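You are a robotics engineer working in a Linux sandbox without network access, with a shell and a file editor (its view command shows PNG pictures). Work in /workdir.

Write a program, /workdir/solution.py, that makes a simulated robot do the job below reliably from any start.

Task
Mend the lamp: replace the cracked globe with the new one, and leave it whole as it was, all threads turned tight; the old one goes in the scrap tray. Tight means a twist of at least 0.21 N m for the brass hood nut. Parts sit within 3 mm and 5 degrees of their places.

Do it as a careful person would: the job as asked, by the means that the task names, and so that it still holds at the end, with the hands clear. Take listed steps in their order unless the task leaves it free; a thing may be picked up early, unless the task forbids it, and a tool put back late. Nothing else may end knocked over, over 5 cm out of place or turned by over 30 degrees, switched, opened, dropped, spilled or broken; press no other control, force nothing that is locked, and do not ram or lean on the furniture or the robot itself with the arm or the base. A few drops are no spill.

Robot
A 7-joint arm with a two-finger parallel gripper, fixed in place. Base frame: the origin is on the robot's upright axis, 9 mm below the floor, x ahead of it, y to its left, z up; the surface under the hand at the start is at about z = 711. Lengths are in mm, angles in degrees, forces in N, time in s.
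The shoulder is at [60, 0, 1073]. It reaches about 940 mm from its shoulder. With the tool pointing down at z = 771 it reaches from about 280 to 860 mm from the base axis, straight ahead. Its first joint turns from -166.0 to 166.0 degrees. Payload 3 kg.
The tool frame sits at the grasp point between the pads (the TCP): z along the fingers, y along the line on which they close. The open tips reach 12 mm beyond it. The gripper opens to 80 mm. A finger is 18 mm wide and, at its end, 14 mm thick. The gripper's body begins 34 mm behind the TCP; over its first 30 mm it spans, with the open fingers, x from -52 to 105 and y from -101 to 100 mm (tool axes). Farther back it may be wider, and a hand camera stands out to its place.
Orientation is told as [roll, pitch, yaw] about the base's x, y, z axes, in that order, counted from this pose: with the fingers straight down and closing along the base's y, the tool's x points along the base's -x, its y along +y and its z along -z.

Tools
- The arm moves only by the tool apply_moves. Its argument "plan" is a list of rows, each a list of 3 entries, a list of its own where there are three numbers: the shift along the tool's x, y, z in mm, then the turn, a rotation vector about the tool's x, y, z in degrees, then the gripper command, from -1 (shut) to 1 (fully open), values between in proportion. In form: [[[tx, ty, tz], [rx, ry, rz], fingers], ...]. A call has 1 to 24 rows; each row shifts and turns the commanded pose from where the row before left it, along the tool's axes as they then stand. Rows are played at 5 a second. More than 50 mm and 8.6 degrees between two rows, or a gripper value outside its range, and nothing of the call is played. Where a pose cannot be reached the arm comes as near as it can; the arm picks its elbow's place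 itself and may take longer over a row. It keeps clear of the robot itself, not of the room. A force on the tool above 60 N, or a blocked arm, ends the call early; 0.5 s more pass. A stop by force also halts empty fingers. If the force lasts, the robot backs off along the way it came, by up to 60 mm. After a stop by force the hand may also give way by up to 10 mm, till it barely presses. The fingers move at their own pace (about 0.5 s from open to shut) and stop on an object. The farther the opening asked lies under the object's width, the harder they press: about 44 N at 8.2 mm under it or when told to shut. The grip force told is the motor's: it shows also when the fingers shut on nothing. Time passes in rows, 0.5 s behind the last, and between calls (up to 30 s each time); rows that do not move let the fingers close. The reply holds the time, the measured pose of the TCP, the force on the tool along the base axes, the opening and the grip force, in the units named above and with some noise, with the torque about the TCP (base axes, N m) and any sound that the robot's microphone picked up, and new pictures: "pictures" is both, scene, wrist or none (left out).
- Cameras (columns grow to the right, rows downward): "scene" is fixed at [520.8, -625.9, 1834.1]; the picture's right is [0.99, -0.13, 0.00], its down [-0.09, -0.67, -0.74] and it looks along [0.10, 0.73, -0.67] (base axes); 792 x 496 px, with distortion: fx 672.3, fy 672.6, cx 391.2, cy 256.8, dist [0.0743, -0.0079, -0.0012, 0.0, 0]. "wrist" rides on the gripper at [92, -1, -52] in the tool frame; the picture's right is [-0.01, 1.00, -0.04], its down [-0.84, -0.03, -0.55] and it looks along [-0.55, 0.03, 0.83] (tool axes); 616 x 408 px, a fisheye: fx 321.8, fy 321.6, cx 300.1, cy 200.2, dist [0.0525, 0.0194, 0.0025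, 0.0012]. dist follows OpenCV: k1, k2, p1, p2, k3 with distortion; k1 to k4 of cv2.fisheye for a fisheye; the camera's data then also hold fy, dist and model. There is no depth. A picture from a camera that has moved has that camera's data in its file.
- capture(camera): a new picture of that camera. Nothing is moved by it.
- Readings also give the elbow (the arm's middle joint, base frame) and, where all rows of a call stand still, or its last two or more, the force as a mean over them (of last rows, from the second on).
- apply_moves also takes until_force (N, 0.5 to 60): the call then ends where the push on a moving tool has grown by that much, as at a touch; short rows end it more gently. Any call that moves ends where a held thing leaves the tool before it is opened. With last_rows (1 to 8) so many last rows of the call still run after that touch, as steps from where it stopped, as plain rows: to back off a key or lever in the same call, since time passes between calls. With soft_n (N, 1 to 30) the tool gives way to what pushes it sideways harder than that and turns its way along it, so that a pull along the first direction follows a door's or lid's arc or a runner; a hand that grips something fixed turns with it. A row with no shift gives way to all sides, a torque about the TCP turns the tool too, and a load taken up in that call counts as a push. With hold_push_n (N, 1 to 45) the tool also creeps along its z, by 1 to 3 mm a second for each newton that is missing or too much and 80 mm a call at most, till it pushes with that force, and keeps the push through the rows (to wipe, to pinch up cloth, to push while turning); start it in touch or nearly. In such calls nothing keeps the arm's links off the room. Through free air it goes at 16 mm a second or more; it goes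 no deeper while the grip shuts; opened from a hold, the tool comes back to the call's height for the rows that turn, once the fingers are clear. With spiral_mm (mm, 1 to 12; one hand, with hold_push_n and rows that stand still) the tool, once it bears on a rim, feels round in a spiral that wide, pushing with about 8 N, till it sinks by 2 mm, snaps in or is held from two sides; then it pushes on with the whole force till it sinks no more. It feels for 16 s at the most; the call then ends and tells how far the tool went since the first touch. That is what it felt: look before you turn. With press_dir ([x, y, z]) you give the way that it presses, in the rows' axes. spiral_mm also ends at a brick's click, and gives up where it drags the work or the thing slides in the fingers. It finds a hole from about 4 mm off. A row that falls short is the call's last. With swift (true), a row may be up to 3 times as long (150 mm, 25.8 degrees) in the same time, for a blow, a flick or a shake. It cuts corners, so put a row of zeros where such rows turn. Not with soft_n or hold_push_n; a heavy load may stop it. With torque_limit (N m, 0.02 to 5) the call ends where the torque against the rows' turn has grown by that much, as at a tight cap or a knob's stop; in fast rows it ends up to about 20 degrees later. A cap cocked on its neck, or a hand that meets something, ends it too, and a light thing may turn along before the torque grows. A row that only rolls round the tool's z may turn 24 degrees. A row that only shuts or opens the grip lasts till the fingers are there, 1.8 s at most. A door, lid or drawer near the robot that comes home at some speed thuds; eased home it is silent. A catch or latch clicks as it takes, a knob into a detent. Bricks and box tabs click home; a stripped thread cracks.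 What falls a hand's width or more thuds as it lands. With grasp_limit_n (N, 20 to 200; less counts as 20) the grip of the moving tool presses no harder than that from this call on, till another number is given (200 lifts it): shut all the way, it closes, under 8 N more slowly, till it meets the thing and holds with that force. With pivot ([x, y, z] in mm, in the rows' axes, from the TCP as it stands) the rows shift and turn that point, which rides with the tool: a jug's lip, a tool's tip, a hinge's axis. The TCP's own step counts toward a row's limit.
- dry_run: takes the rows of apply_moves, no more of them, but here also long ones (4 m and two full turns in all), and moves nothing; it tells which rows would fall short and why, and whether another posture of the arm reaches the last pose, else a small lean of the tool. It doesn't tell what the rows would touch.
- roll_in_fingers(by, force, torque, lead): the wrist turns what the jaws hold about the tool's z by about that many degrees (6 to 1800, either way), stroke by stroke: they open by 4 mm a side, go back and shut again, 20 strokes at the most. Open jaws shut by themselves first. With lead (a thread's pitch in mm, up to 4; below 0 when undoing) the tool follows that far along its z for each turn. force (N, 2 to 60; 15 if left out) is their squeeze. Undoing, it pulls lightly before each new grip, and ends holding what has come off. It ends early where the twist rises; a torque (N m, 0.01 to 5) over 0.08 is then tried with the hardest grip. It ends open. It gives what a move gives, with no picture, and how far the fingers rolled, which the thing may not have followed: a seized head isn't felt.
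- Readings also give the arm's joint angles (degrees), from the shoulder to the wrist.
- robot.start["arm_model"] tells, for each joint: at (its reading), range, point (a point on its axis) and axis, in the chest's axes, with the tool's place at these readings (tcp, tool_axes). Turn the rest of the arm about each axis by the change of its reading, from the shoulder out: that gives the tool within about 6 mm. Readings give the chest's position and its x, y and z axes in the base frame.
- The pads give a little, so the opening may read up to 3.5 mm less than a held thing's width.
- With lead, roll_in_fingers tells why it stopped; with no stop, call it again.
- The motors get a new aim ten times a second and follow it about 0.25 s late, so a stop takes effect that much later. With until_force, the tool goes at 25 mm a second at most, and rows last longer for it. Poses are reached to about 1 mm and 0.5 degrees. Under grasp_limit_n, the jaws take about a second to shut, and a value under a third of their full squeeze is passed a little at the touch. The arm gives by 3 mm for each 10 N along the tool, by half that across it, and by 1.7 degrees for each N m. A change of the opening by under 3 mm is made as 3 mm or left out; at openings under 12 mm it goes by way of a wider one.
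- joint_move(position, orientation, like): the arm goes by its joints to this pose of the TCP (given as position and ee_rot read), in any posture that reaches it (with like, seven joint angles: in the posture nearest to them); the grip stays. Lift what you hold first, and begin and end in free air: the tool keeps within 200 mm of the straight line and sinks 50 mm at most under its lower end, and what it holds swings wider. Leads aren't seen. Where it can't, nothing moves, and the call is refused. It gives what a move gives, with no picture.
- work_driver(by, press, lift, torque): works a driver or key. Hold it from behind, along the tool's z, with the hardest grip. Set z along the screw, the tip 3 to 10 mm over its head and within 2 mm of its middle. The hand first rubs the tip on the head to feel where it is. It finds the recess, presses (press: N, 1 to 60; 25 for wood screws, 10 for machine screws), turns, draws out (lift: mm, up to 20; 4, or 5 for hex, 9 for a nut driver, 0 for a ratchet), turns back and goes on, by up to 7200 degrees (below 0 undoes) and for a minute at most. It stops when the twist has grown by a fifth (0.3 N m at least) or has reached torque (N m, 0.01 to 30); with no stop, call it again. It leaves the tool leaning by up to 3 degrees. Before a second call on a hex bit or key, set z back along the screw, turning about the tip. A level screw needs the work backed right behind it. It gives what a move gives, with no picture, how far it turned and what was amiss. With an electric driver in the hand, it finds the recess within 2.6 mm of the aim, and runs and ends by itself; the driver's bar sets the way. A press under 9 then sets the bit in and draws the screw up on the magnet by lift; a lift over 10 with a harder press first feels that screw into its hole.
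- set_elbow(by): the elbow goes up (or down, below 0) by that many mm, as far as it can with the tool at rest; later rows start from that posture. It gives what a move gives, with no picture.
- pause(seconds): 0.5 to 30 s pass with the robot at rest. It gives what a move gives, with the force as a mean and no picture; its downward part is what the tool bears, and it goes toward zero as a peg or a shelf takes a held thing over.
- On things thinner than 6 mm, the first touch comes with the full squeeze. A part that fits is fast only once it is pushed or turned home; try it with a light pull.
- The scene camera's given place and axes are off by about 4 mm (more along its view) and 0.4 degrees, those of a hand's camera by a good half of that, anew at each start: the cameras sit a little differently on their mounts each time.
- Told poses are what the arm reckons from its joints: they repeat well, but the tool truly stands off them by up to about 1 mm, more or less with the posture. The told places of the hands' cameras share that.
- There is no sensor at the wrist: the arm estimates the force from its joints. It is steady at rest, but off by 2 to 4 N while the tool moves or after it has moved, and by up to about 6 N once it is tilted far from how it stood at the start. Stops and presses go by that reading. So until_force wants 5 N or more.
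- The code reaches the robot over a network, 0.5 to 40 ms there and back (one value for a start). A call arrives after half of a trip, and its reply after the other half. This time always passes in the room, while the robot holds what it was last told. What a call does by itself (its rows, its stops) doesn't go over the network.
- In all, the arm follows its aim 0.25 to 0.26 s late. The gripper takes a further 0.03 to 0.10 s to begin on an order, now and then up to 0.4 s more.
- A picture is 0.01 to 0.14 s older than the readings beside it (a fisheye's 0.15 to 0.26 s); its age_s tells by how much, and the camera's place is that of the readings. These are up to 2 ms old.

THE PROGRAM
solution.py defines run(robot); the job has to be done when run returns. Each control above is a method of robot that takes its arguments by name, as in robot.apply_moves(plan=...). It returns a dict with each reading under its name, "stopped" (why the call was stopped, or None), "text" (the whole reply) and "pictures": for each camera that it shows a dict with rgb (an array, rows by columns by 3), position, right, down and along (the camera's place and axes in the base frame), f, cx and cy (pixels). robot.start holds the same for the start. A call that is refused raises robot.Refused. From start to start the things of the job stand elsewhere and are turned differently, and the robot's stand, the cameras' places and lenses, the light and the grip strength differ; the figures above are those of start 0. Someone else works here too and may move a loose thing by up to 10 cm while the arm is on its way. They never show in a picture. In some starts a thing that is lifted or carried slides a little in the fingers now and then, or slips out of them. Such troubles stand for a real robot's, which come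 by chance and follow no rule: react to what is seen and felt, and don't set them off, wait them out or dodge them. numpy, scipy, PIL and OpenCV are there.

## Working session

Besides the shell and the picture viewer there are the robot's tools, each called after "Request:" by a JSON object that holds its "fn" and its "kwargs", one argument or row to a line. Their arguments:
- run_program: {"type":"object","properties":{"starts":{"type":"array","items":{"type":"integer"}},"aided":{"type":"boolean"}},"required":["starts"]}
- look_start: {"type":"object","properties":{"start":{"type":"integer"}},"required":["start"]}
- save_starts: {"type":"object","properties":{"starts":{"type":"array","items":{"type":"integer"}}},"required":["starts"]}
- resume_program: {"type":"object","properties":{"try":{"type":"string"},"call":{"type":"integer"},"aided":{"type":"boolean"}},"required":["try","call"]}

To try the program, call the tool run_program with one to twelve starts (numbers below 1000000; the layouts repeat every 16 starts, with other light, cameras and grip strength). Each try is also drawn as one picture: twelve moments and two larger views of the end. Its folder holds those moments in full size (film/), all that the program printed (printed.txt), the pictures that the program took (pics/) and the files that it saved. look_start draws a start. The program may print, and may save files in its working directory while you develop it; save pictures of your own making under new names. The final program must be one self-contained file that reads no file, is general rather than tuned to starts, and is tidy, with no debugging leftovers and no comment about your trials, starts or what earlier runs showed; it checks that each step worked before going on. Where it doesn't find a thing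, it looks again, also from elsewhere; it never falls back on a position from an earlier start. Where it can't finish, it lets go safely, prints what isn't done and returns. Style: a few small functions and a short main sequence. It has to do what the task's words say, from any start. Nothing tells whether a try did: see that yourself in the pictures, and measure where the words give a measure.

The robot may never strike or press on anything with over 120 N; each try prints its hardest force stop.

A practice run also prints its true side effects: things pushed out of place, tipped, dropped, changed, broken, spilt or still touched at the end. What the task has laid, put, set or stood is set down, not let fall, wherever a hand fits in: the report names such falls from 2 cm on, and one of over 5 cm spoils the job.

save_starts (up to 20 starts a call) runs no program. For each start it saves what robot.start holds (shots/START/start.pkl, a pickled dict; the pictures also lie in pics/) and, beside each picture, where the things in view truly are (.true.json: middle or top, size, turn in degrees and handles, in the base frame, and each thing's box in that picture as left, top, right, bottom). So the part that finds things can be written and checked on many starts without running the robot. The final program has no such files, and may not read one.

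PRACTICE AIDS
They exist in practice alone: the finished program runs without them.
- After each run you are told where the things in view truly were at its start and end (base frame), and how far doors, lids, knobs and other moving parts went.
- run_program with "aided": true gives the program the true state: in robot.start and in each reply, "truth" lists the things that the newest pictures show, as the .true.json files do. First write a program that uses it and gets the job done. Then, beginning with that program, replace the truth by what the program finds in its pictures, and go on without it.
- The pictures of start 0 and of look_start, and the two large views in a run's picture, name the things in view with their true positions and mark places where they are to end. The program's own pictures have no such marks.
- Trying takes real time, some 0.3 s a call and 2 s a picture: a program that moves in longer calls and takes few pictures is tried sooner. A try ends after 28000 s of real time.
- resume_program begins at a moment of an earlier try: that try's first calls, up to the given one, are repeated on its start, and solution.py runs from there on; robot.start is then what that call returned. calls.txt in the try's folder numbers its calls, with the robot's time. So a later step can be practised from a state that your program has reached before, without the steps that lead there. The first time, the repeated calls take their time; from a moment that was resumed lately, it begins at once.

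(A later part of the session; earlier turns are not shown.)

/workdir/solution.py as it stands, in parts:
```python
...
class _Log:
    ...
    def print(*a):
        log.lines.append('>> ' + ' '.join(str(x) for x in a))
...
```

```bash
cd /workdir && ls -la . dev runs && cat dev/aided.py && cat dev/logwrap.py
```

```text
.:
total 36
drwxr-xr-x  7 agent agent 4096 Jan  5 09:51 .
drwxr-xr-x 22 root  root  4096 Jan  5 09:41 ..
drwxr-xr-x  2 agent agent 4096 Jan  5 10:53 dev
drwxr-xr-x  2 agent agent 4096 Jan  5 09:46 pics
drwxr-xr-x 40 agent agent 4096 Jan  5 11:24 runs
drwxr-xr-x 18 agent agent 4096 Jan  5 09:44 shots
-rw-r--r--  1 agent agent 8140 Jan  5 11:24 solution.py
drwxr-xr-x  3 agent agent 4096 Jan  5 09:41 start0

dev:
total 40
drwxr-xr-x 2 agent agent  4096 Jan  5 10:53 .
drwxr-xr-x 7 agent agent  4096 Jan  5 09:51 ..
-rw-r--r-- 1 agent agent 11740 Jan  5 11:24 aided.py
-rw-r--r-- 1 agent agent  2192 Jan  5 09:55 base.py
-rwxr-xr-x 1 agent agent   308 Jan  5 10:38 lg.sh
-rw-r--r-- 1 agent agent  2675 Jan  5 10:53 logwrap.py
-rw-r--r-- 1 agent agent   623 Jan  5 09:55 mont.py
-rw-r--r-- 1 agent agent  1596 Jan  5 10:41 slides.py

runs:
total 160
drwxr-xr-x 40 agent agent 4096 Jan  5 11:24 .
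drwxr-xr-x  7 agent agent 4096 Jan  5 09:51 ..
drwxr-xr-x  4 agent agent 4096 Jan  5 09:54 002_start0
drwxr-xr-x  4 agent agent 4096 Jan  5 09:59 003_start0
drwxr-xr-x  4 agent agent 4096 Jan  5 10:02 004_start0
drwxr-xr-x  4 agent agent 4096 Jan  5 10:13 005_start0
drwxr-xr-x  4 agent agent 4096 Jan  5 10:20 006_start0
drwxr-xr-x  4 agent agent 4096 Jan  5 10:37 007_start1
drwxr-xr-x  4 agent agent 4096 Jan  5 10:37 007_start10
drwxr-xr-x  4 agent agent 4096 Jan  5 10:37 007_start5
drwxr-xr-x  4 agent agent 4096 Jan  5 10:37 007_start8
drwxr-xr-x  4 agent agent 4096 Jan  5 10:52 008_start10
drwxr-xr-x  4 agent agent 4096 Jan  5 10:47 008_start15
drwxr-xr-x  4 agent agent 4096 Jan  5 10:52 008_start2
drwxr-xr-x  4 agent agent 4096 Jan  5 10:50 008_start3
drwxr-xr-x  4 agent agent 4096 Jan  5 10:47 008_start5
drwxr-xr-x  4 agent agent 4096 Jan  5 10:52 008_start6
drwxr-xr-x  4 agent agent 4096 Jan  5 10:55 009_start1
drwxr-xr-x  4 agent agent 4096 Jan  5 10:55 009_start10
drwxr-xr-x  4 agent agent 4096 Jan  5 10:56 009_start16
drwxr-xr-x  4 agent agent 4096 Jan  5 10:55 009_start17
drwxr-xr-x  4 agent agent 4096 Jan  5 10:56 009_start18
drwxr-xr-x  4 agent agent 4096 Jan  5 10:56 009_start2
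drwxr-xr-x  4 agent agent 4096 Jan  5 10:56 009_start23
drwxr-xr-x  4 agent agent 4096 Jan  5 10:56 009_start3
drwxr-xr-x  4 agent agent 4096 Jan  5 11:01 010_start10
drwxr-xr-x  4 agent agent 4096 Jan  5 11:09 011_start11
drwxr-xr-x  4 agent agent 4096 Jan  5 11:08 011_start12
drwxr-xr-x  4 agent agent 4096 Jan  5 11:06 011_start13
drwxr-xr-x  4 agent agent 4096 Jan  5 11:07 011_start14
drwxr-xr-x  4 agent agent 4096 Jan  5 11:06 011_start24
drwxr-xr-x  4 agent agent 4096 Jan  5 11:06 011_start4
drwxr-xr-x  4 agent agent 4096 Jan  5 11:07 011_start7
drwxr-xr-x  4 agent agent 4096 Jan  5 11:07 011_start9
drwxr-xr-x  4 agent agent 4096 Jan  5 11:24 012_start11
drwxr-xr-x  4 agent agent 4096 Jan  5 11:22 012_start12
drwxr-xr-x  4 agent agent 4096 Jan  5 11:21 012_start8
drwxr-xr-x  4 agent agent 4096 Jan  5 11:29 013_start11
drwxr-xr-x  4 agent agent 4096 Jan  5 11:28 013_start12
drwxr-xr-x  4 agent agent 4096 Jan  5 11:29 013_start8
import cv2
import numpy as np
from scipy.spatial.transform import Rotation

UP = np.array([0.0, 0.0, 1.0])
FINGERS_DOWN = np.diag([-1.0, 1.0, -1.0])
STILL = [[0, 0, 0], [0, 0, 0]]

class Trouble(Exception):
    pass

def heading(angle):
    return np.array([np.cos(np.radians(angle)), np.sin(np.radians(angle)), 0.0])

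def tool_axes(yaw, lean=0.0):
    return Rotation.from_euler("yz", [-lean, yaw], degrees=True).as_matrix() @ FINGERS_DOWN

def near(angle, reference):
    return reference + (angle - reference + 180) % 360 - 180

def yaw_of(axes):
    return np.degrees(np.arctan2(-axes[0, 1], axes[1, 1]))

def at(p, z):
    return np.array([p[0], p[1], z])

class Arm:
    def __init__(self, robot):
        self.robot, self.reading, self.fingers = robot, robot.start, 1.0
        self.shoulder = np.add(robot.start["chest position"], robot.start["arm_model"]["point"][0])
        self.aim, self.aim_axes = self.position, self.axes
    @property
    def position(self):
        return np.array(self.reading["position"], float)
    @property
    def axes(self):
        return Rotation.from_euler("xyz", self.reading["ee_rot"], degrees=True).as_matrix() @ FINGERS_DOWN
    def bearing(self, p):
        return np.degrees(np.arctan2(p[1] - self.shoulder[1], p[0] - self.shoulder[0]))
    def spare(self, p, axes):
        flange = p - 207 * axes[:, 2] - self.shoulder
        along = flange @ axes[:, 2]
        return 719 - np.hypot(along, np.sqrt(flange @ flange - along ** 2) - 88)
    def call(self, name, **kw):
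        self.reading = getattr(self.robot, name)(**kw)
        if self.reading["stopped"] or "out of reach" in self.reading["text"]:
            self.aim, self.aim_axes = self.position, self.axes
        return self.reading["stopped"]
    def rows_to(self, position, axes, step):
        start, now = self.aim, self.aim_axes
        yaw = near(yaw_of(now), self.bearing(start) - self.reading["joint angles"][6])
        spin = near(yaw_of(axes), yaw) - yaw
        if abs(spin) > 5:
            spin = near(yaw_of(axes), self.bearing(position) + 45) - yaw
        tip = Rotation.from_matrix((Rotation.from_euler("z", spin, degrees=True).as_matrix() @ now).T @ axes).as_rotvec(degrees=True)
        count = int(max(np.linalg.norm(position - start) / step, (abs(spin) + np.linalg.norm(tip)) / 8)) + 1
        poses = [Rotation.from_euler("z", spin * t, degrees=True) * Rotation.from_matrix(now) * Rotation.from_rotvec(tip * t, degrees=True) for t in np.linspace(0, 1, count + 1)]
        return [[a.inv().apply((position - start) / count).tolist(), (a.inv() * b).as_rotvec(degrees=True).tolist(), self.fingers] for a, b in zip(poses, poses[1:])]
    def move(self, position, axes=None, step=35.0, **options):
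        axes = self.aim_axes if axes is None else axes
        rows = self.rows_to(position, axes, step)
        self.aim, self.aim_axes = position, axes
        for first in range(0, len(rows), 24):
            if self.call("apply_moves", plan=rows[first:first + 24], **options):
                break
        return self.reading["stopped"]
    def grip(self, width, force=25):
        self.fingers = float(np.clip(width / 40 - 1, -1, 1))
        self.call("apply_moves", plan=[STILL + [self.fingers]] * 3, grasp_limit_n=force)
        return self.reading["grip_width"]

def run(robot):
    arm = Arm(robot)
    T = {}
    def upd(r):
        for t in r['truth']:
            T[t['name']] = t
    def look(tag, cam='wrist'):
        upd(robot.capture(camera=cam))
    def top(n):
        t = T[n]
        return at(t['centre'], t['foot_top_z'][1]) if 'centre' in t else np.array(t['top'])
    upd(robot.start)
    nut, hood, old = top('brass hood nut'), top('lamp hood'), top('cracked globe')
    tz = T['new globe']['foot_top_z'][0]; sz = (nut[2] - tz) / 233.5; gh = 73 * sz
    az = arm.bearing(nut); out, side = heading(az), heading(az + 90); A = tool_axes(az)
    safe = tz + 228 * sz + 45
    def travel(p, axes, z):
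        arm.move(at(arm.position, max(z, arm.position[2])))
        arm.move(at(p, max(z, p[2])), axes)
        if p[2] < z: arm.move(p, axes)
    for s in (0, 170, -170):
        arm.move(at(nut, tz + 380) - 170 * out + s * side, A); look('survey')
    look('survey', 'scene')
    arm.move(nut + 10 * UP - 90 * out, tool_axes(az, 25)); look('lamp')
    arm.move(nut + 45 * UP - 50 * out, A)
    for d in (-80, 170, 85, 0):
        arm.move(nut + 40 * UP - 15 * out - 15 * heading(az + d), tool_axes(az + d)); look('lamp')
    def obstacles(skip=()):
        o = [(*nut[:2], 62)]
        for n, r in (('new globe', 30), ('scrap tray', 80)):
            if n not in skip: o.append((*top(n)[:2], r))
        if 'leaflet' in T:
            c = T['leaflet']; u = heading(c['yaw']); v = heading(c['yaw'] + 90)
            for a in np.linspace(-.5, .5, 21):
                o.append((*(np.array(c['centre']) + a * c['size'][0] * u - (c['size'][1] / 2 - 30) * v)[:2], 5))
        return np.array(o)
    def clearance(p, yaw, o):
        d = o[:, :2] - p[:2]; x = -d @ heading(yaw)[:2]; y = np.abs(d @ heading(yaw + 90)[:2])
        def box(x0, x1, w): return np.hypot(np.maximum(0, np.maximum(x0 - x, x - x1)), np.maximum(0, y - w))
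        return (np.minimum(np.minimum(box(-32, 32, 102), box(-52, 0, 50)), box(0, 112, 25)) - o[:, 2]).min()
    def spot(taken):
        o = obstacles(); best = []
        for r in (150, 180, 210):
            for a in range(70, 291, 10):
                p = at(nut, tz) + r * heading(az + a); rr = np.linalg.norm((p - arm.shoulder)[:2])
                if not 430 < rr < 750 or any(np.linalg.norm((p - q)[:2]) < 110 for q in taken): continue
                for dy in (0, -30, 30, -60, 60):
                    best.append((min(clearance(p, az + dy, o), 70) - 0.1 * abs(dy) - 0.03 * r - 0.02 * abs(a - 180), tuple(p), az + dy))
        b = max(best); return np.array(b[1]), tool_axes(b[2])
    def park(n, p, axes, below, width):
        travel(at(p, tz + below + 25), axes, safe); look('held ' + n)
        arm.move(at(p, tz + below - 6), axes, step=2, until_force=6); arm.grip(width)
        arm.move(arm.position + 50 * UP, step=15); look('parked ' + n)
    arm.grip(45, 200); arm.move(nut - 3 * UP, A, step=10); look('at nut')
    for i in range(6):
        if arm.call('roll_in_fingers', by=-1800, force=20, lead=-1.0, torque=0.6): break
    arm.fingers = -1; look('held nut')
    arm.move(arm.position + 30 * UP, step=8); arm.move(at(nut, safe), A); look('held nut')
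    N, NA = spot([]); park('nut', N, NA, 17.3 * sz - 3, 50)
    travel(hood + 45 * UP, A, safe); arm.grip(60); look('over hood')
    arm.move(hood + (13 - 13 * sz) * UP, A, step=8); arm.grip(0); look('held hood')
    arm.move(hood + 50 * UP, step=5); look('held hood')
    H, HA = spot([N]); park('hood', H, HA, 26 * sz, 70)
    gr = T['cracked globe']['size'][0] / 2; th = np.radians(50)
    depth = min(31.5 / np.cos(th) - 31.5 * sz, (31.5 - gr * np.sin(th)) / np.cos(th)); print('depth', depth)
    high = tz + 228 * sz + gh - depth + 25
    LA = tool_axes(az + 180, -50)
    travel(old + 55 * UP, A, safe); arm.grip(80); look('over old')
    arm.move(old + 90 * UP - 30 * out); arm.move(old + 90 * UP - 30 * out, tool_axes(az + 180)); arm.move(old + 70 * UP, LA); look('over old')
    arm.move(old + 20 * UP, LA); arm.move(old - depth * UP, LA, step=5, until_force=9); look('at old'); arm.grip(0); look('held old')
    arm.move(at(nut, high), step=7); look('held old')
    for k in range(2):
        tr = top('scrap tray'); TA = tool_axes(arm.bearing(tr) + 180, -50)
        arm.move(at(tr, high) if k == 0 else at(tr, tz + gh + 60), TA); look('tray')
    tr = top('scrap tray'); arm.move(at(tr, tz + gh + 60))
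    for k in range(2): arm.move(at(tr, tz + gh - depth - 5), step=3, until_force=7)
    arm.grip(80)
    arm.move(arm.position + 70 * UP, step=15); look('parked old')
    arm.move(at(arm.position, safe + 50) - 60 * out); arm.move(arm.position, tool_axes(arm.bearing(tr) + 180))
    for k in range(3):
        g = top('new globe'); b = arm.bearing(g); o = obstacles(['new globe', 'scrap tray'])
        _, yaw = max((min(clearance(g + 45 * heading(b + d), b + d + 180, o), clearance(g + 20 * heading(b + d), b + d + 180, o), clearance(g + 120 * heading(b + d), b + d + 180, o) + 30, 45) - 0.1 * abs(d - 180), b + d) for d in list(range(80, 201, 10)))
        GA = tool_axes(yaw, -50); print('globe grasp', yaw - b, _)
        travel(at(g, safe + 30) - 60 * heading(b), tool_axes(b), safe + 30); look('over new')
        if np.linalg.norm(top('new globe') - g) > 3: continue
        arm.move(arm.position, tool_axes(b + 90)); look('over new')
        arm.move(arm.position, tool_axes(yaw)); look('over new')
        arm.move(at(g, safe + 30), GA)
        arm.move(g + 90 * UP, GA); look('near new')
        arm.move(g + 25 * UP, GA); look('near new')
        if np.linalg.norm(top('new globe') - g) < 3: break
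    arm.move(g - depth * UP, GA, step=6, until_force=9); look('at new'); arm.grip(0); look('held new')
    arm.move(g + 50 * UP, step=10); look('held new')
    arm.move(at(g, high)); arm.move(at(nut, high), LA); look('held new')
    def held(n):
        if arm.reading['grip_width'] < 10 or top('cracked globe')[2] > tz + 120: print('LOST', n, T[n]); look('lost'); look('lost', 'scene'); raise Trouble(n)
        return top(n) - arm.position
    try:
        off = held('new globe')
        arm.move(old - off + 25 * UP, step=5, until_force=7); look('held new')
        off = held('new globe'); arm.move(old - off + 18 * UP)
        arm.move(old - off - 5 * UP, step=1.5, until_force=7); arm.move(old - off - 5 * UP, step=1.5, until_force=7); look('held new'); arm.grip(80)
        arm.move(old + 55 * UP, step=10); look('seated new'); arm.move(old + 90 * UP - 30 * out, tool_axes(az + 180)); arm.move(arm.position, A); arm.move(old + 55 * UP); look('seated new')
        def fetch(n, axes, dz, width):
            travel(top(n) + 110 * UP, axes, safe); arm.grip(width); look('near ' + n)
            arm.move(top(n) + 35 * UP); look('near ' + n)
            arm.move(top(n) + 25 * UP)
            arm.move(top(n) + dz * UP, axes, step=6); arm.grip(0); look('held ' + n)
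            travel(at(nut, safe), A, safe); look('held ' + n)
            return held(n)
        off = fetch('lamp hood', HA, 13 - 13 * sz, 65)
        arm.move(hood - off + 38 * sz * UP, A)
        arm.move(hood - off - 4 * UP, step=2, until_force=6); look('held lamp hood')
        if arm.position[2] > hood[2] - off[2] + 2.5:
            arm.call('apply_moves', plan=[STILL + [-1]] * 3, hold_push_n=8, spiral_mm=4); look('held lamp hood')
        arm.grip(60); arm.move(hood + 45 * UP, step=10); look('seated hood')
        off = fetch('brass hood nut', NA, 13.5 - 17.3 * sz, 50)
        arm.move(nut - off + 16 * UP, A); arm.move(nut - off, step=1.5, until_force=6); look('held brass hood nut')
        arm.grip(0, 200)
        for i in range(5):
            if arm.call('roll_in_fingers', by=1800, force=20, lead=1.0, torque=0.3): break
        arm.fingers = 0.1
        arm.move(at(nut, hood[2] + 13.5), tool_axes(az + 40)); look('at nut')
        def twist(n):
            v = []
            for k in range(n):
                arm.call('apply_moves', plan=[[[0, 0, 0], [0, 0, 3], arm.fingers]]); v.append(arm.reading['wrist_torque'][2])
            return v
        free = twist(20); arm.move(at(nut, hood[2] + 13.5), tool_axes(az + 40)); arm.grip(0, 200); f = arm.reading['grasp_force']; tight = twist(32)
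        arm.grip(60); arm.move(nut + 40 * UP, step=10); look('end'); arm.move(nut + 130 * UP - 120 * out, A); look('end')
        print('free', round(np.mean(free), 2), round(np.std(free), 2), 'grip', f, 'tight', round(np.mean(tight[16:]), 2))
    except Trouble as e:
        pass


# ---- development only: logs every call, and keeps pictures with the truth ----
import pickle as _pickle, sys as _sys, time as _time
class _Log:
    def __init__(s, robot):
        s._r = robot; s.start = robot.start; s.Refused = robot.Refused; s.pics = []; s.n = 0; s.last = {}; s.lines = []
        s._keep(robot.start, 'start')
    def _keep(s, r, where):
        for c, p in (r.get('pictures') or {}).items():
            q = dict(p); q['png'] = cv2.imencode('.png', q.pop('rgb'))[1]
            s.pics.append(dict(pic=q, cam=c, n=s.n, where=where, truth=r.get('truth'), reading={k: r.get(k) for k in ('position', 'ee_rot', 'grip_width', 'grasp_force')}))
        out = ''
        for t in r.get('truth') or []:
            k = t['name'] + ('' if 'centre' in t else ' top'); v = ([int(x) for x in t.get('centre', t.get('top'))], int(t['yaw']), t.get('tilt'))
            if s.last.get(k) != v: out += f' |{k} {v}'
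            s.last[k] = v
        return out
    def __getattr__(s, name):
        def f(**kw):
            fr = _sys._getframe(1); st = []
            while fr and len(st) < 8 and fr.f_code.co_name != 'run':
                st.append(fr.f_code.co_name + (':' + fr.f_locals['tag'] if 'tag' in fr.f_locals else '')); fr = fr.f_back
            where = '>'.join(x for x in st[::-1] if x not in ('call',))
            r = getattr(s._r, name)(**kw); s.n += 1
            tr = s._keep(r, where)
            skip = ('time', 'position', 'ee_rot', 'ft_force', 'wrist_torque', 'grip_width', 'grasp_force', 'joint', 'elbow', 'chest', 'mean force')
            extra = [l[:150].split('; the commanded')[0].replace('the force on the tool changed by as much as was asked', 'touch') for l in r['text'].split('\n') if not l.startswith(skip)]
            opts = {k: v for k, v in kw.items() if k != 'plan'}
            if name == 'capture': s.lines.append(f"#{s.n} {where} pic{len(s.pics) - 1}{tr}")
            else: s.lines.append(f"#{s.n} {where} {opts or ''} t{r.get('time')} p{r.get('position')} {r.get('ee_rot')} F{r.get('ft_force')} Tz{(r.get('wrist_torque') or [0])[-1]} w{r.get('grip_width')}/{r.get('grasp_force')} {extra or ''} q{[int(q) for q in r.get('joint angles', [])]}{tr}")
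            return r
        return f
_run = run
_print = print
def run(robot):
    global print
    log = _Log(robot); t0 = _time.time()
    def print(*a):
        log.lines.append('>> ' + ' '.join(str(x) for x in a))
    try:
        _run(log)
    finally:
        open('log.txt', 'w').write('\n'.join(log.lines) + '\n')
        _pickle.dump(log.pics, open('pics.pkl', 'wb'))
        _print([l for l in log.lines if l.startswith('>>')][-1:], 'real', round(_time.time() - t0))
```

```bash
cd /workdir && cat solution.py | head -330; cat dev/mont.py; cat dev/lg.sh; nproc; free -g; python -c "import cv2, scipy, numpy; print(cv2.__version__, scipy.__version__, numpy.__version__)"
```

```text
import cv2
import numpy as np
from scipy.spatial.transform import Rotation

UP = np.array([0.0, 0.0, 1.0])
FINGERS_DOWN = np.diag([-1.0, 1.0, -1.0])
STILL = [[0, 0, 0], [0, 0, 0]]

class Trouble(Exception):
    pass

def heading(angle):
    return np.array([np.cos(np.radians(angle)), np.sin(np.radians(angle)), 0.0])

def tool_axes(yaw, lean=0.0):
    return Rotation.from_euler("yz", [-lean, yaw], degrees=True).as_matrix() @ FINGERS_DOWN

def near(angle, reference):
    return reference + (angle - reference + 180) % 360 - 180

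def yaw_of(axes):
    return np.degrees(np.arctan2(-axes[0, 1], axes[1, 1]))

def at(p, z):
    return np.array([p[0], p[1], z])

class Arm:
    def __init__(self, robot):
        self.robot, self.reading, self.fingers = robot, robot.start, 1.0
        self.shoulder = np.add(robot.start["chest position"], robot.start["arm_model"]["point"][0])
        self.aim, self.aim_axes = self.position, self.axes
    @property
    def position(self):
        return np.array(self.reading["position"], float)
    @property
    def axes(self):
        return Rotation.from_euler("xyz", self.reading["ee_rot"], degrees=True).as_matrix() @ FINGERS_DOWN
    def bearing(self, p):
        return np.degrees(np.arctan2(p[1] - self.shoulder[1], p[0] - self.shoulder[0]))
    def spare(self, p, axes):
        flange = p - 207 * axes[:, 2] - self.shoulder
        along = flange @ axes[:, 2]
        return 719 - np.hypot(along, np.sqrt(flange @ flange - along ** 2) - 88)
    def call(self, name, **kw):
        self.reading = getattr(self.robot, name)(**kw)
        if self.reading["stopped"] or "out of reach" in self.reading["text"]:
            self.aim, self.aim_axes = self.position, self.axes
        return self.reading["stopped"]
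    def rows_to(self, position, axes, step):
        start, now = self.aim, self.aim_axes
        yaw = near(yaw_of(now), self.bearing(start) - self.reading["joint angles"][6])
        spin = near(yaw_of(axes), yaw) - yaw
        if abs(spin) > 5:
            spin = near(yaw_of(axes), self.bearing(position) + 45) - yaw
        tip = Rotation.from_matrix((Rotation.from_euler("z", spin, degrees=True).as_matrix() @ now).T @ axes).as_rotvec(degrees=True)
        count = int(max(np.linalg.norm(position - start) / step, (abs(spin) + np.linalg.norm(tip)) / 8)) + 1
        poses = [Rotation.from_euler("z", spin * t, degrees=True) * Rotation.from_matrix(now) * Rotation.from_rotvec(tip * t, degrees=True) for t in np.linspace(0, 1, count + 1)]
        return [[a.inv().apply((position - start) / count).tolist(), (a.inv() * b).as_rotvec(degrees=True).tolist(), self.fingers] for a, b in zip(poses, poses[1:])]
    def move(self, position, axes=None, step=35.0, **options):
        axes = self.aim_axes if axes is None else axes
        rows = self.rows_to(position, axes, step)
        self.aim, self.aim_axes = position, axes
        for first in range(0, len(rows), 24):
            if self.call("apply_moves", plan=rows[first:first + 24], **options):
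                break
        return self.reading["stopped"]
    def grip(self, width, force=25):
        self.fingers = float(np.clip(width / 40 - 1, -1, 1))
        self.call("apply_moves", plan=[STILL + [self.fingers]] * 3, grasp_limit_n=force)
        return self.reading["grip_width"]

def run(robot):
    arm = Arm(robot)
    T = {}
    def upd(r):
        for t in r['truth']:
            T[t['name']] = t
    def look(tag, cam='wrist'):
        upd(robot.capture(camera=cam))
    def top(n):
        t = T[n]
        return at(t['centre'], t['foot_top_z'][1]) if 'centre' in t else np.array(t['top'])
    upd(robot.start)
    nut, hood, old = top('brass hood nut'), top('lamp hood'), top('cracked globe')
    tz = T['new globe']['foot_top_z'][0]; sz = (nut[2] - tz) / 233.5; gh = 73 * sz
    az = arm.bearing(nut); out, side = heading(az), heading(az + 90); A = tool_axes(az)
    safe = tz + 228 * sz + 45
    def travel(p, axes, z):
        arm.move(at(arm.position, max(z, arm.position[2])))
        arm.move(at(p, max(z, p[2])), axes)
        if p[2] < z: arm.move(p, axes)
    arm.move(at(nut, tz + 380) - 100 * out, A); arm.move(nut + 45 * UP, A); look('lamp')
    def roll(by, **kw):
        n = int(abs(by) / 20) + 1
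        arm.aim_axes = arm.aim_axes @ Rotation.from_euler('z', by, degrees=True).as_matrix()
        return arm.call('apply_moves', plan=[[[0, 0, 0], [0, 0, by / n], arm.fingers]] * n, **kw)
    def roll_to(d): roll(near(yaw_of(arm.aim_axes), az + 45) - az - d)
    z = hood[2] + 14.5; W = 40
    arm.grip(W, 200); arm.move(at(nut, z), step=10)
    for k in range(14):
        roll_to(-60); arm.grip(0, 200)
        roll(-200); z += 200 / 360
        arm.move(at(nut, z + 3.5), step=2)
        if arm.position[2] > z + 2.2:
            arm.move(at(nut, z + 6), step=2)
            if arm.position[2] > z + 4.7: break
        arm.move(at(nut, z)); arm.grip(W, 200)
    arm.move(at(nut, z + 30), step=5); roll_to(0); look('off')
    print('strokes', k + 1)
    roll_to(140); arm.move(at(nut, z + 15) + 1.5 * side); arm.move(at(nut, z - 4) + 1.5 * side, step=1.5, until_force=7); look('on')
    arm.move(at(nut, z - 2), step=1)
    for k in range(14):
        roll_to(140); arm.grip(0, 20)
        if roll(200, torque_limit=0.4): break
        z = max(z - 200 / 360, hood[2] + 14.5)
        if k < 2: arm.move(at(nut, z + 3.5), step=2)
        arm.move(at(nut, z)); arm.grip(W, 200)
    arm.grip(W, 200); arm.move(nut + 50 * UP)


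# ---- development only: logs every call, and keeps pictures with the truth ----
import pickle as _pickle, sys as _sys, time as _time
class _Log:
    def __init__(s, robot):
        s._r = robot; s.start = robot.start; s.Refused = robot.Refused; s.pics = []; s.n = 0; s.last = {}; s.lines = []
        s._keep(robot.start, 'start')
    def _keep(s, r, where):
        for c, p in (r.get('pictures') or {}).items():
            q = dict(p); q['png'] = cv2.imencode('.png', q.pop('rgb'))[1]
            s.pics.append(dict(pic=q, cam=c, n=s.n, where=where, truth=r.get('truth'), reading={k: r.get(k) for k in ('position', 'ee_rot', 'grip_width', 'grasp_force')}))
        out = ''
        for t in r.get('truth') or []:
            k = t['name'] + ('' if 'centre' in t else ' top'); v = ([int(x) for x in t.get('centre', t.get('top'))], int(t['yaw']), t.get('tilt'))
            if s.last.get(k) != v: out += f' |{k} {v}'
            s.last[k] = v
        return out
    def __getattr__(s, name):
        def f(**kw):
            fr = _sys._getframe(1); st = []
            while fr and len(st) < 8 and fr.f_code.co_name != 'run':
                st.append(fr.f_code.co_name + (':' + fr.f_locals['tag'] if 'tag' in fr.f_locals else '')); fr = fr.f_back
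            where = '>'.join(x for x in st[::-1] if x not in ('call',))
            r = getattr(s._r, name)(**kw); s.n += 1
            tr = s._keep(r, where)
            skip = ('time', 'position', 'ee_rot', 'ft_force', 'wrist_torque', 'grip_width', 'grasp_force', 'joint', 'elbow', 'chest', 'mean force')
            extra = [l[:150].split('; the commanded')[0].replace('the force on the tool changed by as much as was asked', 'touch') for l in r['text'].split('\n') if not l.startswith(skip)]
            opts = {k: v for k, v in kw.items() if k != 'plan'}
            if name == 'capture': s.lines.append(f"#{s.n} {where} pic{len(s.pics) - 1}{tr}")
            else: s.lines.append(f"#{s.n} {where} {opts or ''} t{r.get('time')} p{r.get('position')} {r.get('ee_rot')} F{r.get('ft_force')} Tz{(r.get('wrist_torque') or [0])[-1]} w{r.get('grip_width')}/{r.get('grasp_force')} {extra or ''} q{[int(q) for q in r.get('joint angles', [])]}{tr}")
            return r
        return f
_run = run
_print = print
def run(robot):
    global print
    log = _Log(robot); t0 = _time.time()
    def print(*a):
        log.lines.append('>> ' + ' '.join(str(x) for x in a))
    try:
        _run(log)
    finally:
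        open('log.txt', 'w').write('\n'.join(log.lines) + '\n')
        _pickle.dump(log.pics, open('pics.pkl', 'wb'))
        _print([l for l in log.lines if l.startswith('>>')][-1:], 'real', round(_time.time() - t0))
import sys,cv2,numpy as np
def mont(files,out,cols=3,scale=1.0,crop=None):
    ims=[cv2.imread(f) if isinstance(f,str) else f for f in files]
    if crop: ims=[i[crop[1]:crop[3],crop[0]:crop[2]] for i in ims]
    h,w=ims[0].shape[:2]; sz=(int(w*scale),int(h*scale))
    ims=[cv2.resize(i,sz,interpolation=cv2.INTER_AREA if scale<1 else cv2.INTER_CUBIC) for i in ims]
    while len(ims)%cols: ims.append(np.zeros_like(ims[0]))
    cv2.imwrite(out,np.vstack([np.hstack(ims[k:k+cols]) for k in range(0,len(ims),cols)]))
if __name__=='__main__':
    mont(sys.argv[3:],'/workdir/pics/z.png',int(sys.argv[1]),float(sys.argv[2]))
#!/bin/bash
# lg.sh run from to
awk -v a=$2 -v b=$3 '/^#/{n=substr($1,2)+0} n>=a && n<=b' /workdir/runs/$1/log.txt | sed -e "s/{'grasp_limit_n': \([0-9]*\)}/g\1/; s/{'until_force': \([0-9.]*\)}/uf\1/; s/ t[0-9.]* p/ /; s/stopped in row/row/; s/, /,/g; s/brass hood //; s/lamp hood/hood/" | cut -c1-${4:-230}
2
               total        used        free      shared  buff/cache   available
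Mem:               3           0           3           0           0           3
Swap:              0           0           0
4.12.0 1.16.1 2.3.5
```

View /workdir/start0/pics/000_scene.png

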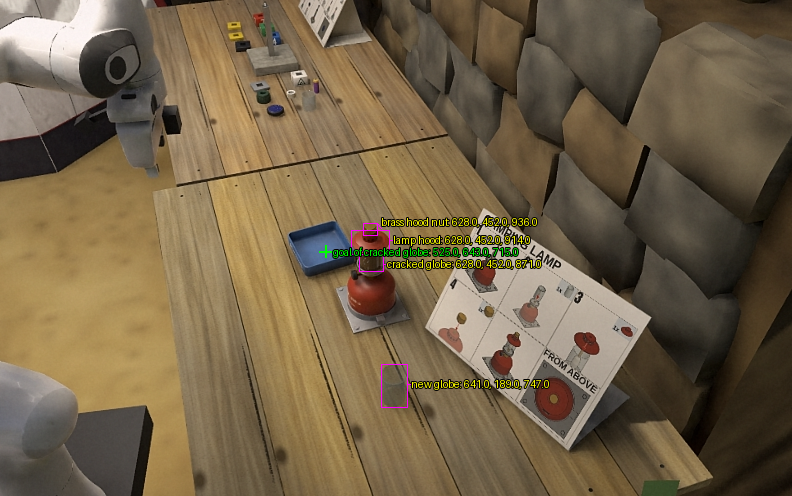

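View /workdir/start0/pics/000_wrist.png

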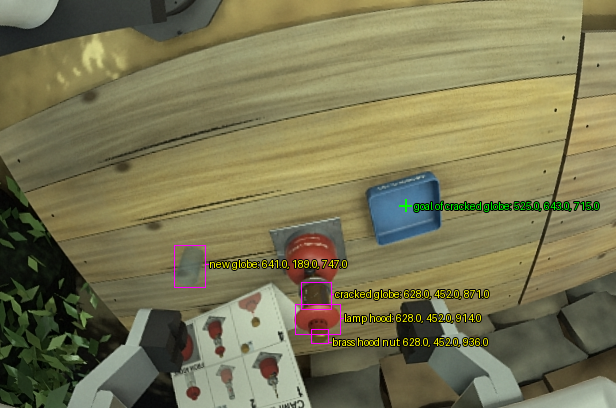

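```bash
cd /workdir && cat > dev/data.py <<'EOF'
import pickle, glob, json, cv2, numpy as np, os
def load(run):
    out = []
    for e in pickle.load(open(f'/workdir/runs/{run}/pics.pkl', 'rb')):
        p = dict(e['pic']); p['rgb'] = cv2.imdecode(p.pop('png'), 1); e = dict(e); e['pic'] = p
        e['T'] = {t['name']: t for t in (e['truth'] or []) }
        out.append(e)
    return out
def shot(n):
    s = pickle.load(open(f'/workdir/shots/{n}/start.pkl', 'rb'))
    T = {}
    for f in sorted(glob.glob(f'/workdir/shots/{n}/pics/*.true.json')):
        j = json.load(open(f))
        for t in (j if isinstance(j, list) else j.get('things', j)): T[t['name']] = t
    return s, T
def save(name, rgb):
    cv2.imwrite(f'/workdir/pics/{name}.png', rgb[..., ::-1] if rgb.ndim == 3 else rgb)
def grid(ims, cols, name='z', scale=1.0):
    ims = [np.dstack([i] * 3) if i.ndim == 2 else i for i in ims]
    h = max(i.shape[0] for i in ims); w = max(i.shape[1] for i in ims)
    ims = [cv2.copyMakeBorder(np.ascontiguousarray(i), 0, h - i.shape[0], 0, w - i.shape[1], cv2.BORDER_CONSTANT) for i in ims]
    while len(ims) % cols: ims.append(np.zeros_like(ims[0]))
    g = np.vstack([np.hstack(ims[k:k + cols]) for k in range(0, len(ims), cols)])
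    if scale != 1: g = cv2.resize(g, None, fx=scale, fy=scale, interpolation=cv2.INTER_AREA if scale < 1 else cv2.INTER_CUBIC)
    save(name, g)
EOF
python - <<'EOF'
import sys; sys.path.insert(0,'dev')
from data import *
d=load('007_start1')
for i,e in enumerate(d): print(i,e['cam'],e['where'],e['reading']['position'],list(e['T']))
print(json.dumps(d[0]['truth'],indent=0)[:3000].replace('\n',' '))
s,T=shot(0); print(T.keys()); print(s['arm_model'])
grid([e['pic']['rgb'] for e in d if e['cam']=='wrist'][:12],3,scale=0.85)
EOF
```

```text
0 scene start [404.1, -2.9, 1156.2] ['new globe', 'lamp hood', 'brass hood nut', 'cracked globe', 'scrap tray']
1 wrist start [404.1, -2.9, 1156.2] ['new globe', 'lamp hood', 'brass hood nut', 'cracked globe', 'scrap tray']
2 wrist look:survey None ['new globe', 'lamp hood', 'brass hood nut', 'cracked globe', 'scrap tray']
3 wrist look:survey None ['new globe', 'lamp hood', 'brass hood nut', 'cracked globe', 'scrap tray']
4 wrist look:survey None ['new globe', 'lamp hood', 'brass hood nut', 'cracked globe', 'scrap tray']
5 scene look:survey None ['new globe', 'lamp hood', 'brass hood nut', 'cracked globe', 'scrap tray']
6 wrist look:lamp None ['new globe', 'lamp hood', 'brass hood nut', 'cracked globe', 'scrap tray', 'leaflet']
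7 wrist look:lamp None ['new globe', 'lamp hood', 'brass hood nut', 'cracked globe', 'scrap tray', 'leaflet']
8 wrist look:lamp None ['new globe', 'lamp hood', 'brass hood nut', 'cracked globe', 'scrap tray', 'leaflet']
9 wrist look:lamp None ['new globe', 'lamp hood', 'brass hood nut', 'cracked globe', 'scrap tray', 'leaflet']
10 wrist look:lamp None ['new globe', 'lamp hood', 'brass hood nut', 'cracked globe', 'scrap tray', 'leaflet']
11 wrist look:at nut None ['new globe', 'lamp hood', 'brass hood nut', 'cracked globe', 'scrap tray', 'leaflet']
12 wrist look:held nut None ['new globe', 'lamp hood', 'brass hood nut', 'cracked globe', 'scrap tray', 'leaflet']
13 wrist look:held nut None ['new globe', 'lamp hood', 'brass hood nut', 'cracked globe', 'scrap tray', 'leaflet']
14 wrist park>look:held nut None ['new globe', 'lamp hood', 'brass hood nut', 'cracked globe', 'scrap tray']
15 wrist park>look:parked nut None ['new globe', 'lamp hood', 'brass hood nut', 'cracked globe', 'scrap tray']
16 wrist look:over hood None ['new globe', 'lamp hood', 'brass hood nut', 'cracked globe', 'scrap tray', 'leaflet']
17 wrist look:held hood None ['new globe', 'lamp hood', 'brass hood nut', 'cracked globe', 'scrap tray', 'leaflet']
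18 wrist look:held hood None ['new globe', 'lamp hood', 'brass hood nut', 'cracked globe', 'scrap tray', 'leaflet']
19 wrist park>look:held hood None ['new globe', 'lamp hood', 'brass hood nut', 'cracked globe', 'scrap tray']
20 wrist park>look:parked hood None ['new globe', 'lamp hood', 'brass hood nut', 'cracked globe', 'scrap tray']
21 wrist look:over old None ['new globe', 'lamp hood', 'brass hood nut', 'cracked globe', 'scrap tray', 'leaflet']
22 wrist look:held old None ['new globe', 'lamp hood', 'brass hood nut', 'cracked globe', 'scrap tray', 'leaflet']
23 wrist look:held old None ['new globe', 'lamp hood', 'brass hood nut', 'cracked globe', 'scrap tray', 'leaflet']
24 wrist look:tray None ['new globe', 'lamp hood', 'brass hood nut', 'cracked globe', 'scrap tray']
25 wrist look:tray None ['new globe', 'lamp hood', 'brass hood nut', 'cracked globe', 'scrap tray']
26 wrist look:parked old None ['new globe', 'lamp hood', 'brass hood nut', 'cracked globe', 'scrap tray']
27 wrist look:over new None ['new globe', 'lamp hood', 'brass hood nut', 'cracked globe', 'scrap tray']
28 wrist look:near new None ['new globe', 'lamp hood', 'brass hood nut', 'cracked globe', 'scrap tray', 'leaflet']
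29 wrist look:near new None ['new globe', 'lamp hood', 'brass hood nut', 'cracked globe', 'scrap tray', 'leaflet']
30 wrist look:held new None ['new globe', 'lamp hood', 'brass hood nut', 'cracked globe', 'scrap tray', 'leaflet']
31 wrist look:held new None ['new globe', 'lamp hood', 'brass hood nut', 'cracked globe', 'scrap tray', 'leaflet']
32 wrist look:held new None ['new globe', 'lamp hood', 'brass hood nut', 'cracked globe', 'scrap tray', 'leaflet']
33 wrist look:held new None ['new globe', 'lamp hood', 'brass hood nut', 'cracked globe', 'scrap tray', 'leaflet']
34 wrist look:held new None ['new globe', 'lamp hood', 'brass hood nut', 'cracked globe', 'scrap tray', 'leaflet']
35 wrist look:seated new None ['new globe', 'lamp hood', 'brass hood nut', 'cracked globe', 'scrap tray', 'leaflet']
36 wrist fetch>look:near lamp hood None ['new globe', 'lamp hood', 'brass hood nut', 'cracked globe', 'scrap tray']
37 wrist fetch>look:near lamp hood None ['new globe', 'lamp hood', 'brass hood nut', 'cracked globe', 'scrap tray']
38 wrist fetch>look:held lamp hood None ['new globe', 'lamp hood', 'brass hood nut', 'cracked globe', 'scrap tray']
39 wrist fetch>look:held lamp hood None ['new globe', 'lamp hood', 'brass hood nut', 'cracked globe', 'scrap tray', 'leaflet']
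40 wrist look:held lamp hood None ['new globe', 'lamp hood', 'brass hood nut', 'cracked globe', 'scrap tray', 'leaflet']
41 wrist look:seated hood None ['new globe', 'lamp hood', 'brass hood nut', 'cracked globe', 'scrap tray', 'leaflet']
42 wrist fetch>look:near brass hood nut None ['new globe', 'lamp hood', 'brass hood nut', 'cracked globe', 'scrap tray']
43 wrist fetch>look:near brass hood nut None ['new globe', 'lamp hood', 'brass hood nut', 'cracked globe', 'scrap tray']
44 wrist fetch>look:held brass hood nut None ['new globe', 'lamp hood', 'brass hood nut', 'cracked globe', 'scrap tray']
45 wrist fetch>look:held brass hood nut None ['new globe', 'lamp hood', 'brass hood nut', 'cracked globe', 'scrap tray', 'leaflet']
46 wrist look:held brass hood nut None ['new globe', 'lamp hood', 'brass hood nut', 'cracked globe', 'scrap tray', 'leaflet']
47 wrist look:at nut None ['new globe', 'lamp hood', 'brass hood nut', 'cracked globe', 'scrap tray', 'leaflet']
48 wrist look:end None ['new globe', 'lamp hood', 'brass hood nut', 'cracked globe', 'scrap tray', 'leaflet']
49 wrist look:end None ['new globe', 'lamp hood', 'brass hood nut', 'cracked globe', 'scrap tray']
[ { "name": "new globe", "centre": [ 620.0, 170.0, 783.0 ], "size": [ 51.0, 51.0, 68.0 ], "yaw": -15.0, "tilt": 0, "foot_top_z": [ 749.0, 817.0 ] }, { "name": "lamp hood", "centre": [ 630.0, 358.0, 939.0 ], "size": [ 79.0, 79.0, 25.0 ], "yaw": -50.0, "tilt": 0, "foot_top_z": [ 927.0, 952.0 ] }, { "name": "brass hood nut", "centre": [ 630.0, 358.0, 960.0 ], "size": [ 26.0, 26.0, 16.0 ], "yaw": -50.0, "tilt": 0, "foot_top_z": [ 952.0, 968.0 ] }, { "name": "cracked globe", "centre": [ 630.0, 358.0, 899.0 ], "size": [ 51.0, 51.0, 68.0 ], "yaw": -50.0, "tilt": 0, "foot_top_z": [ 864.0, 933.0 ] }, { "name": "scrap tray",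 "top": [ 531.0, 660.0, 753.0 ], "size": [ 129.0, 114.0 ], "yaw": -18.0 } ]
dict_keys(['new globe', 'lamp hood', 'brass hood nut', 'cracked globe', 'scrap tray'])
{'at': [62.8, -18.93, 1.49, 122.78, 0.48, 76.16, 64.07], 'range': [[-164.0, 164.0], [-99.0, 99.0], [-164.0, 164.0], [6.0, 174.0], [-164.0, 164.0], [-33.0, 179.0], [-209.0, 119.0]], 'point': [[60.0, 0.0, 0.0], [60.0, 0.0, 0.0], [13.1, -91.2, 298.9], [46.9, -20.8, 325.7], [217.8, 332.6, 313.9], [217.8, 332.6, 313.9], [256.3, 411.7, 206.9]], 'axis': [[0.0, 0.0, 1.0], [-0.8894, 0.4571, 0.0], [-0.1483, -0.2886, 0.9459], [-0.9004, 0.4351, -0.0084], [0.4243, 0.8733, -0.2393], [-0.8995, 0.4369, -0.0003], [0.0003, -0.0002, -1.0]], 'slides': [False, False, False, False, False, False, False], 'tcp': [256.3, 411.7, 106.9], 'tool_axes': [[-1.0, -0.0004, -0.0003], [-0.0004, 1.0, -0.0002], [0.0003, -0.0002, -1.0]]}
```

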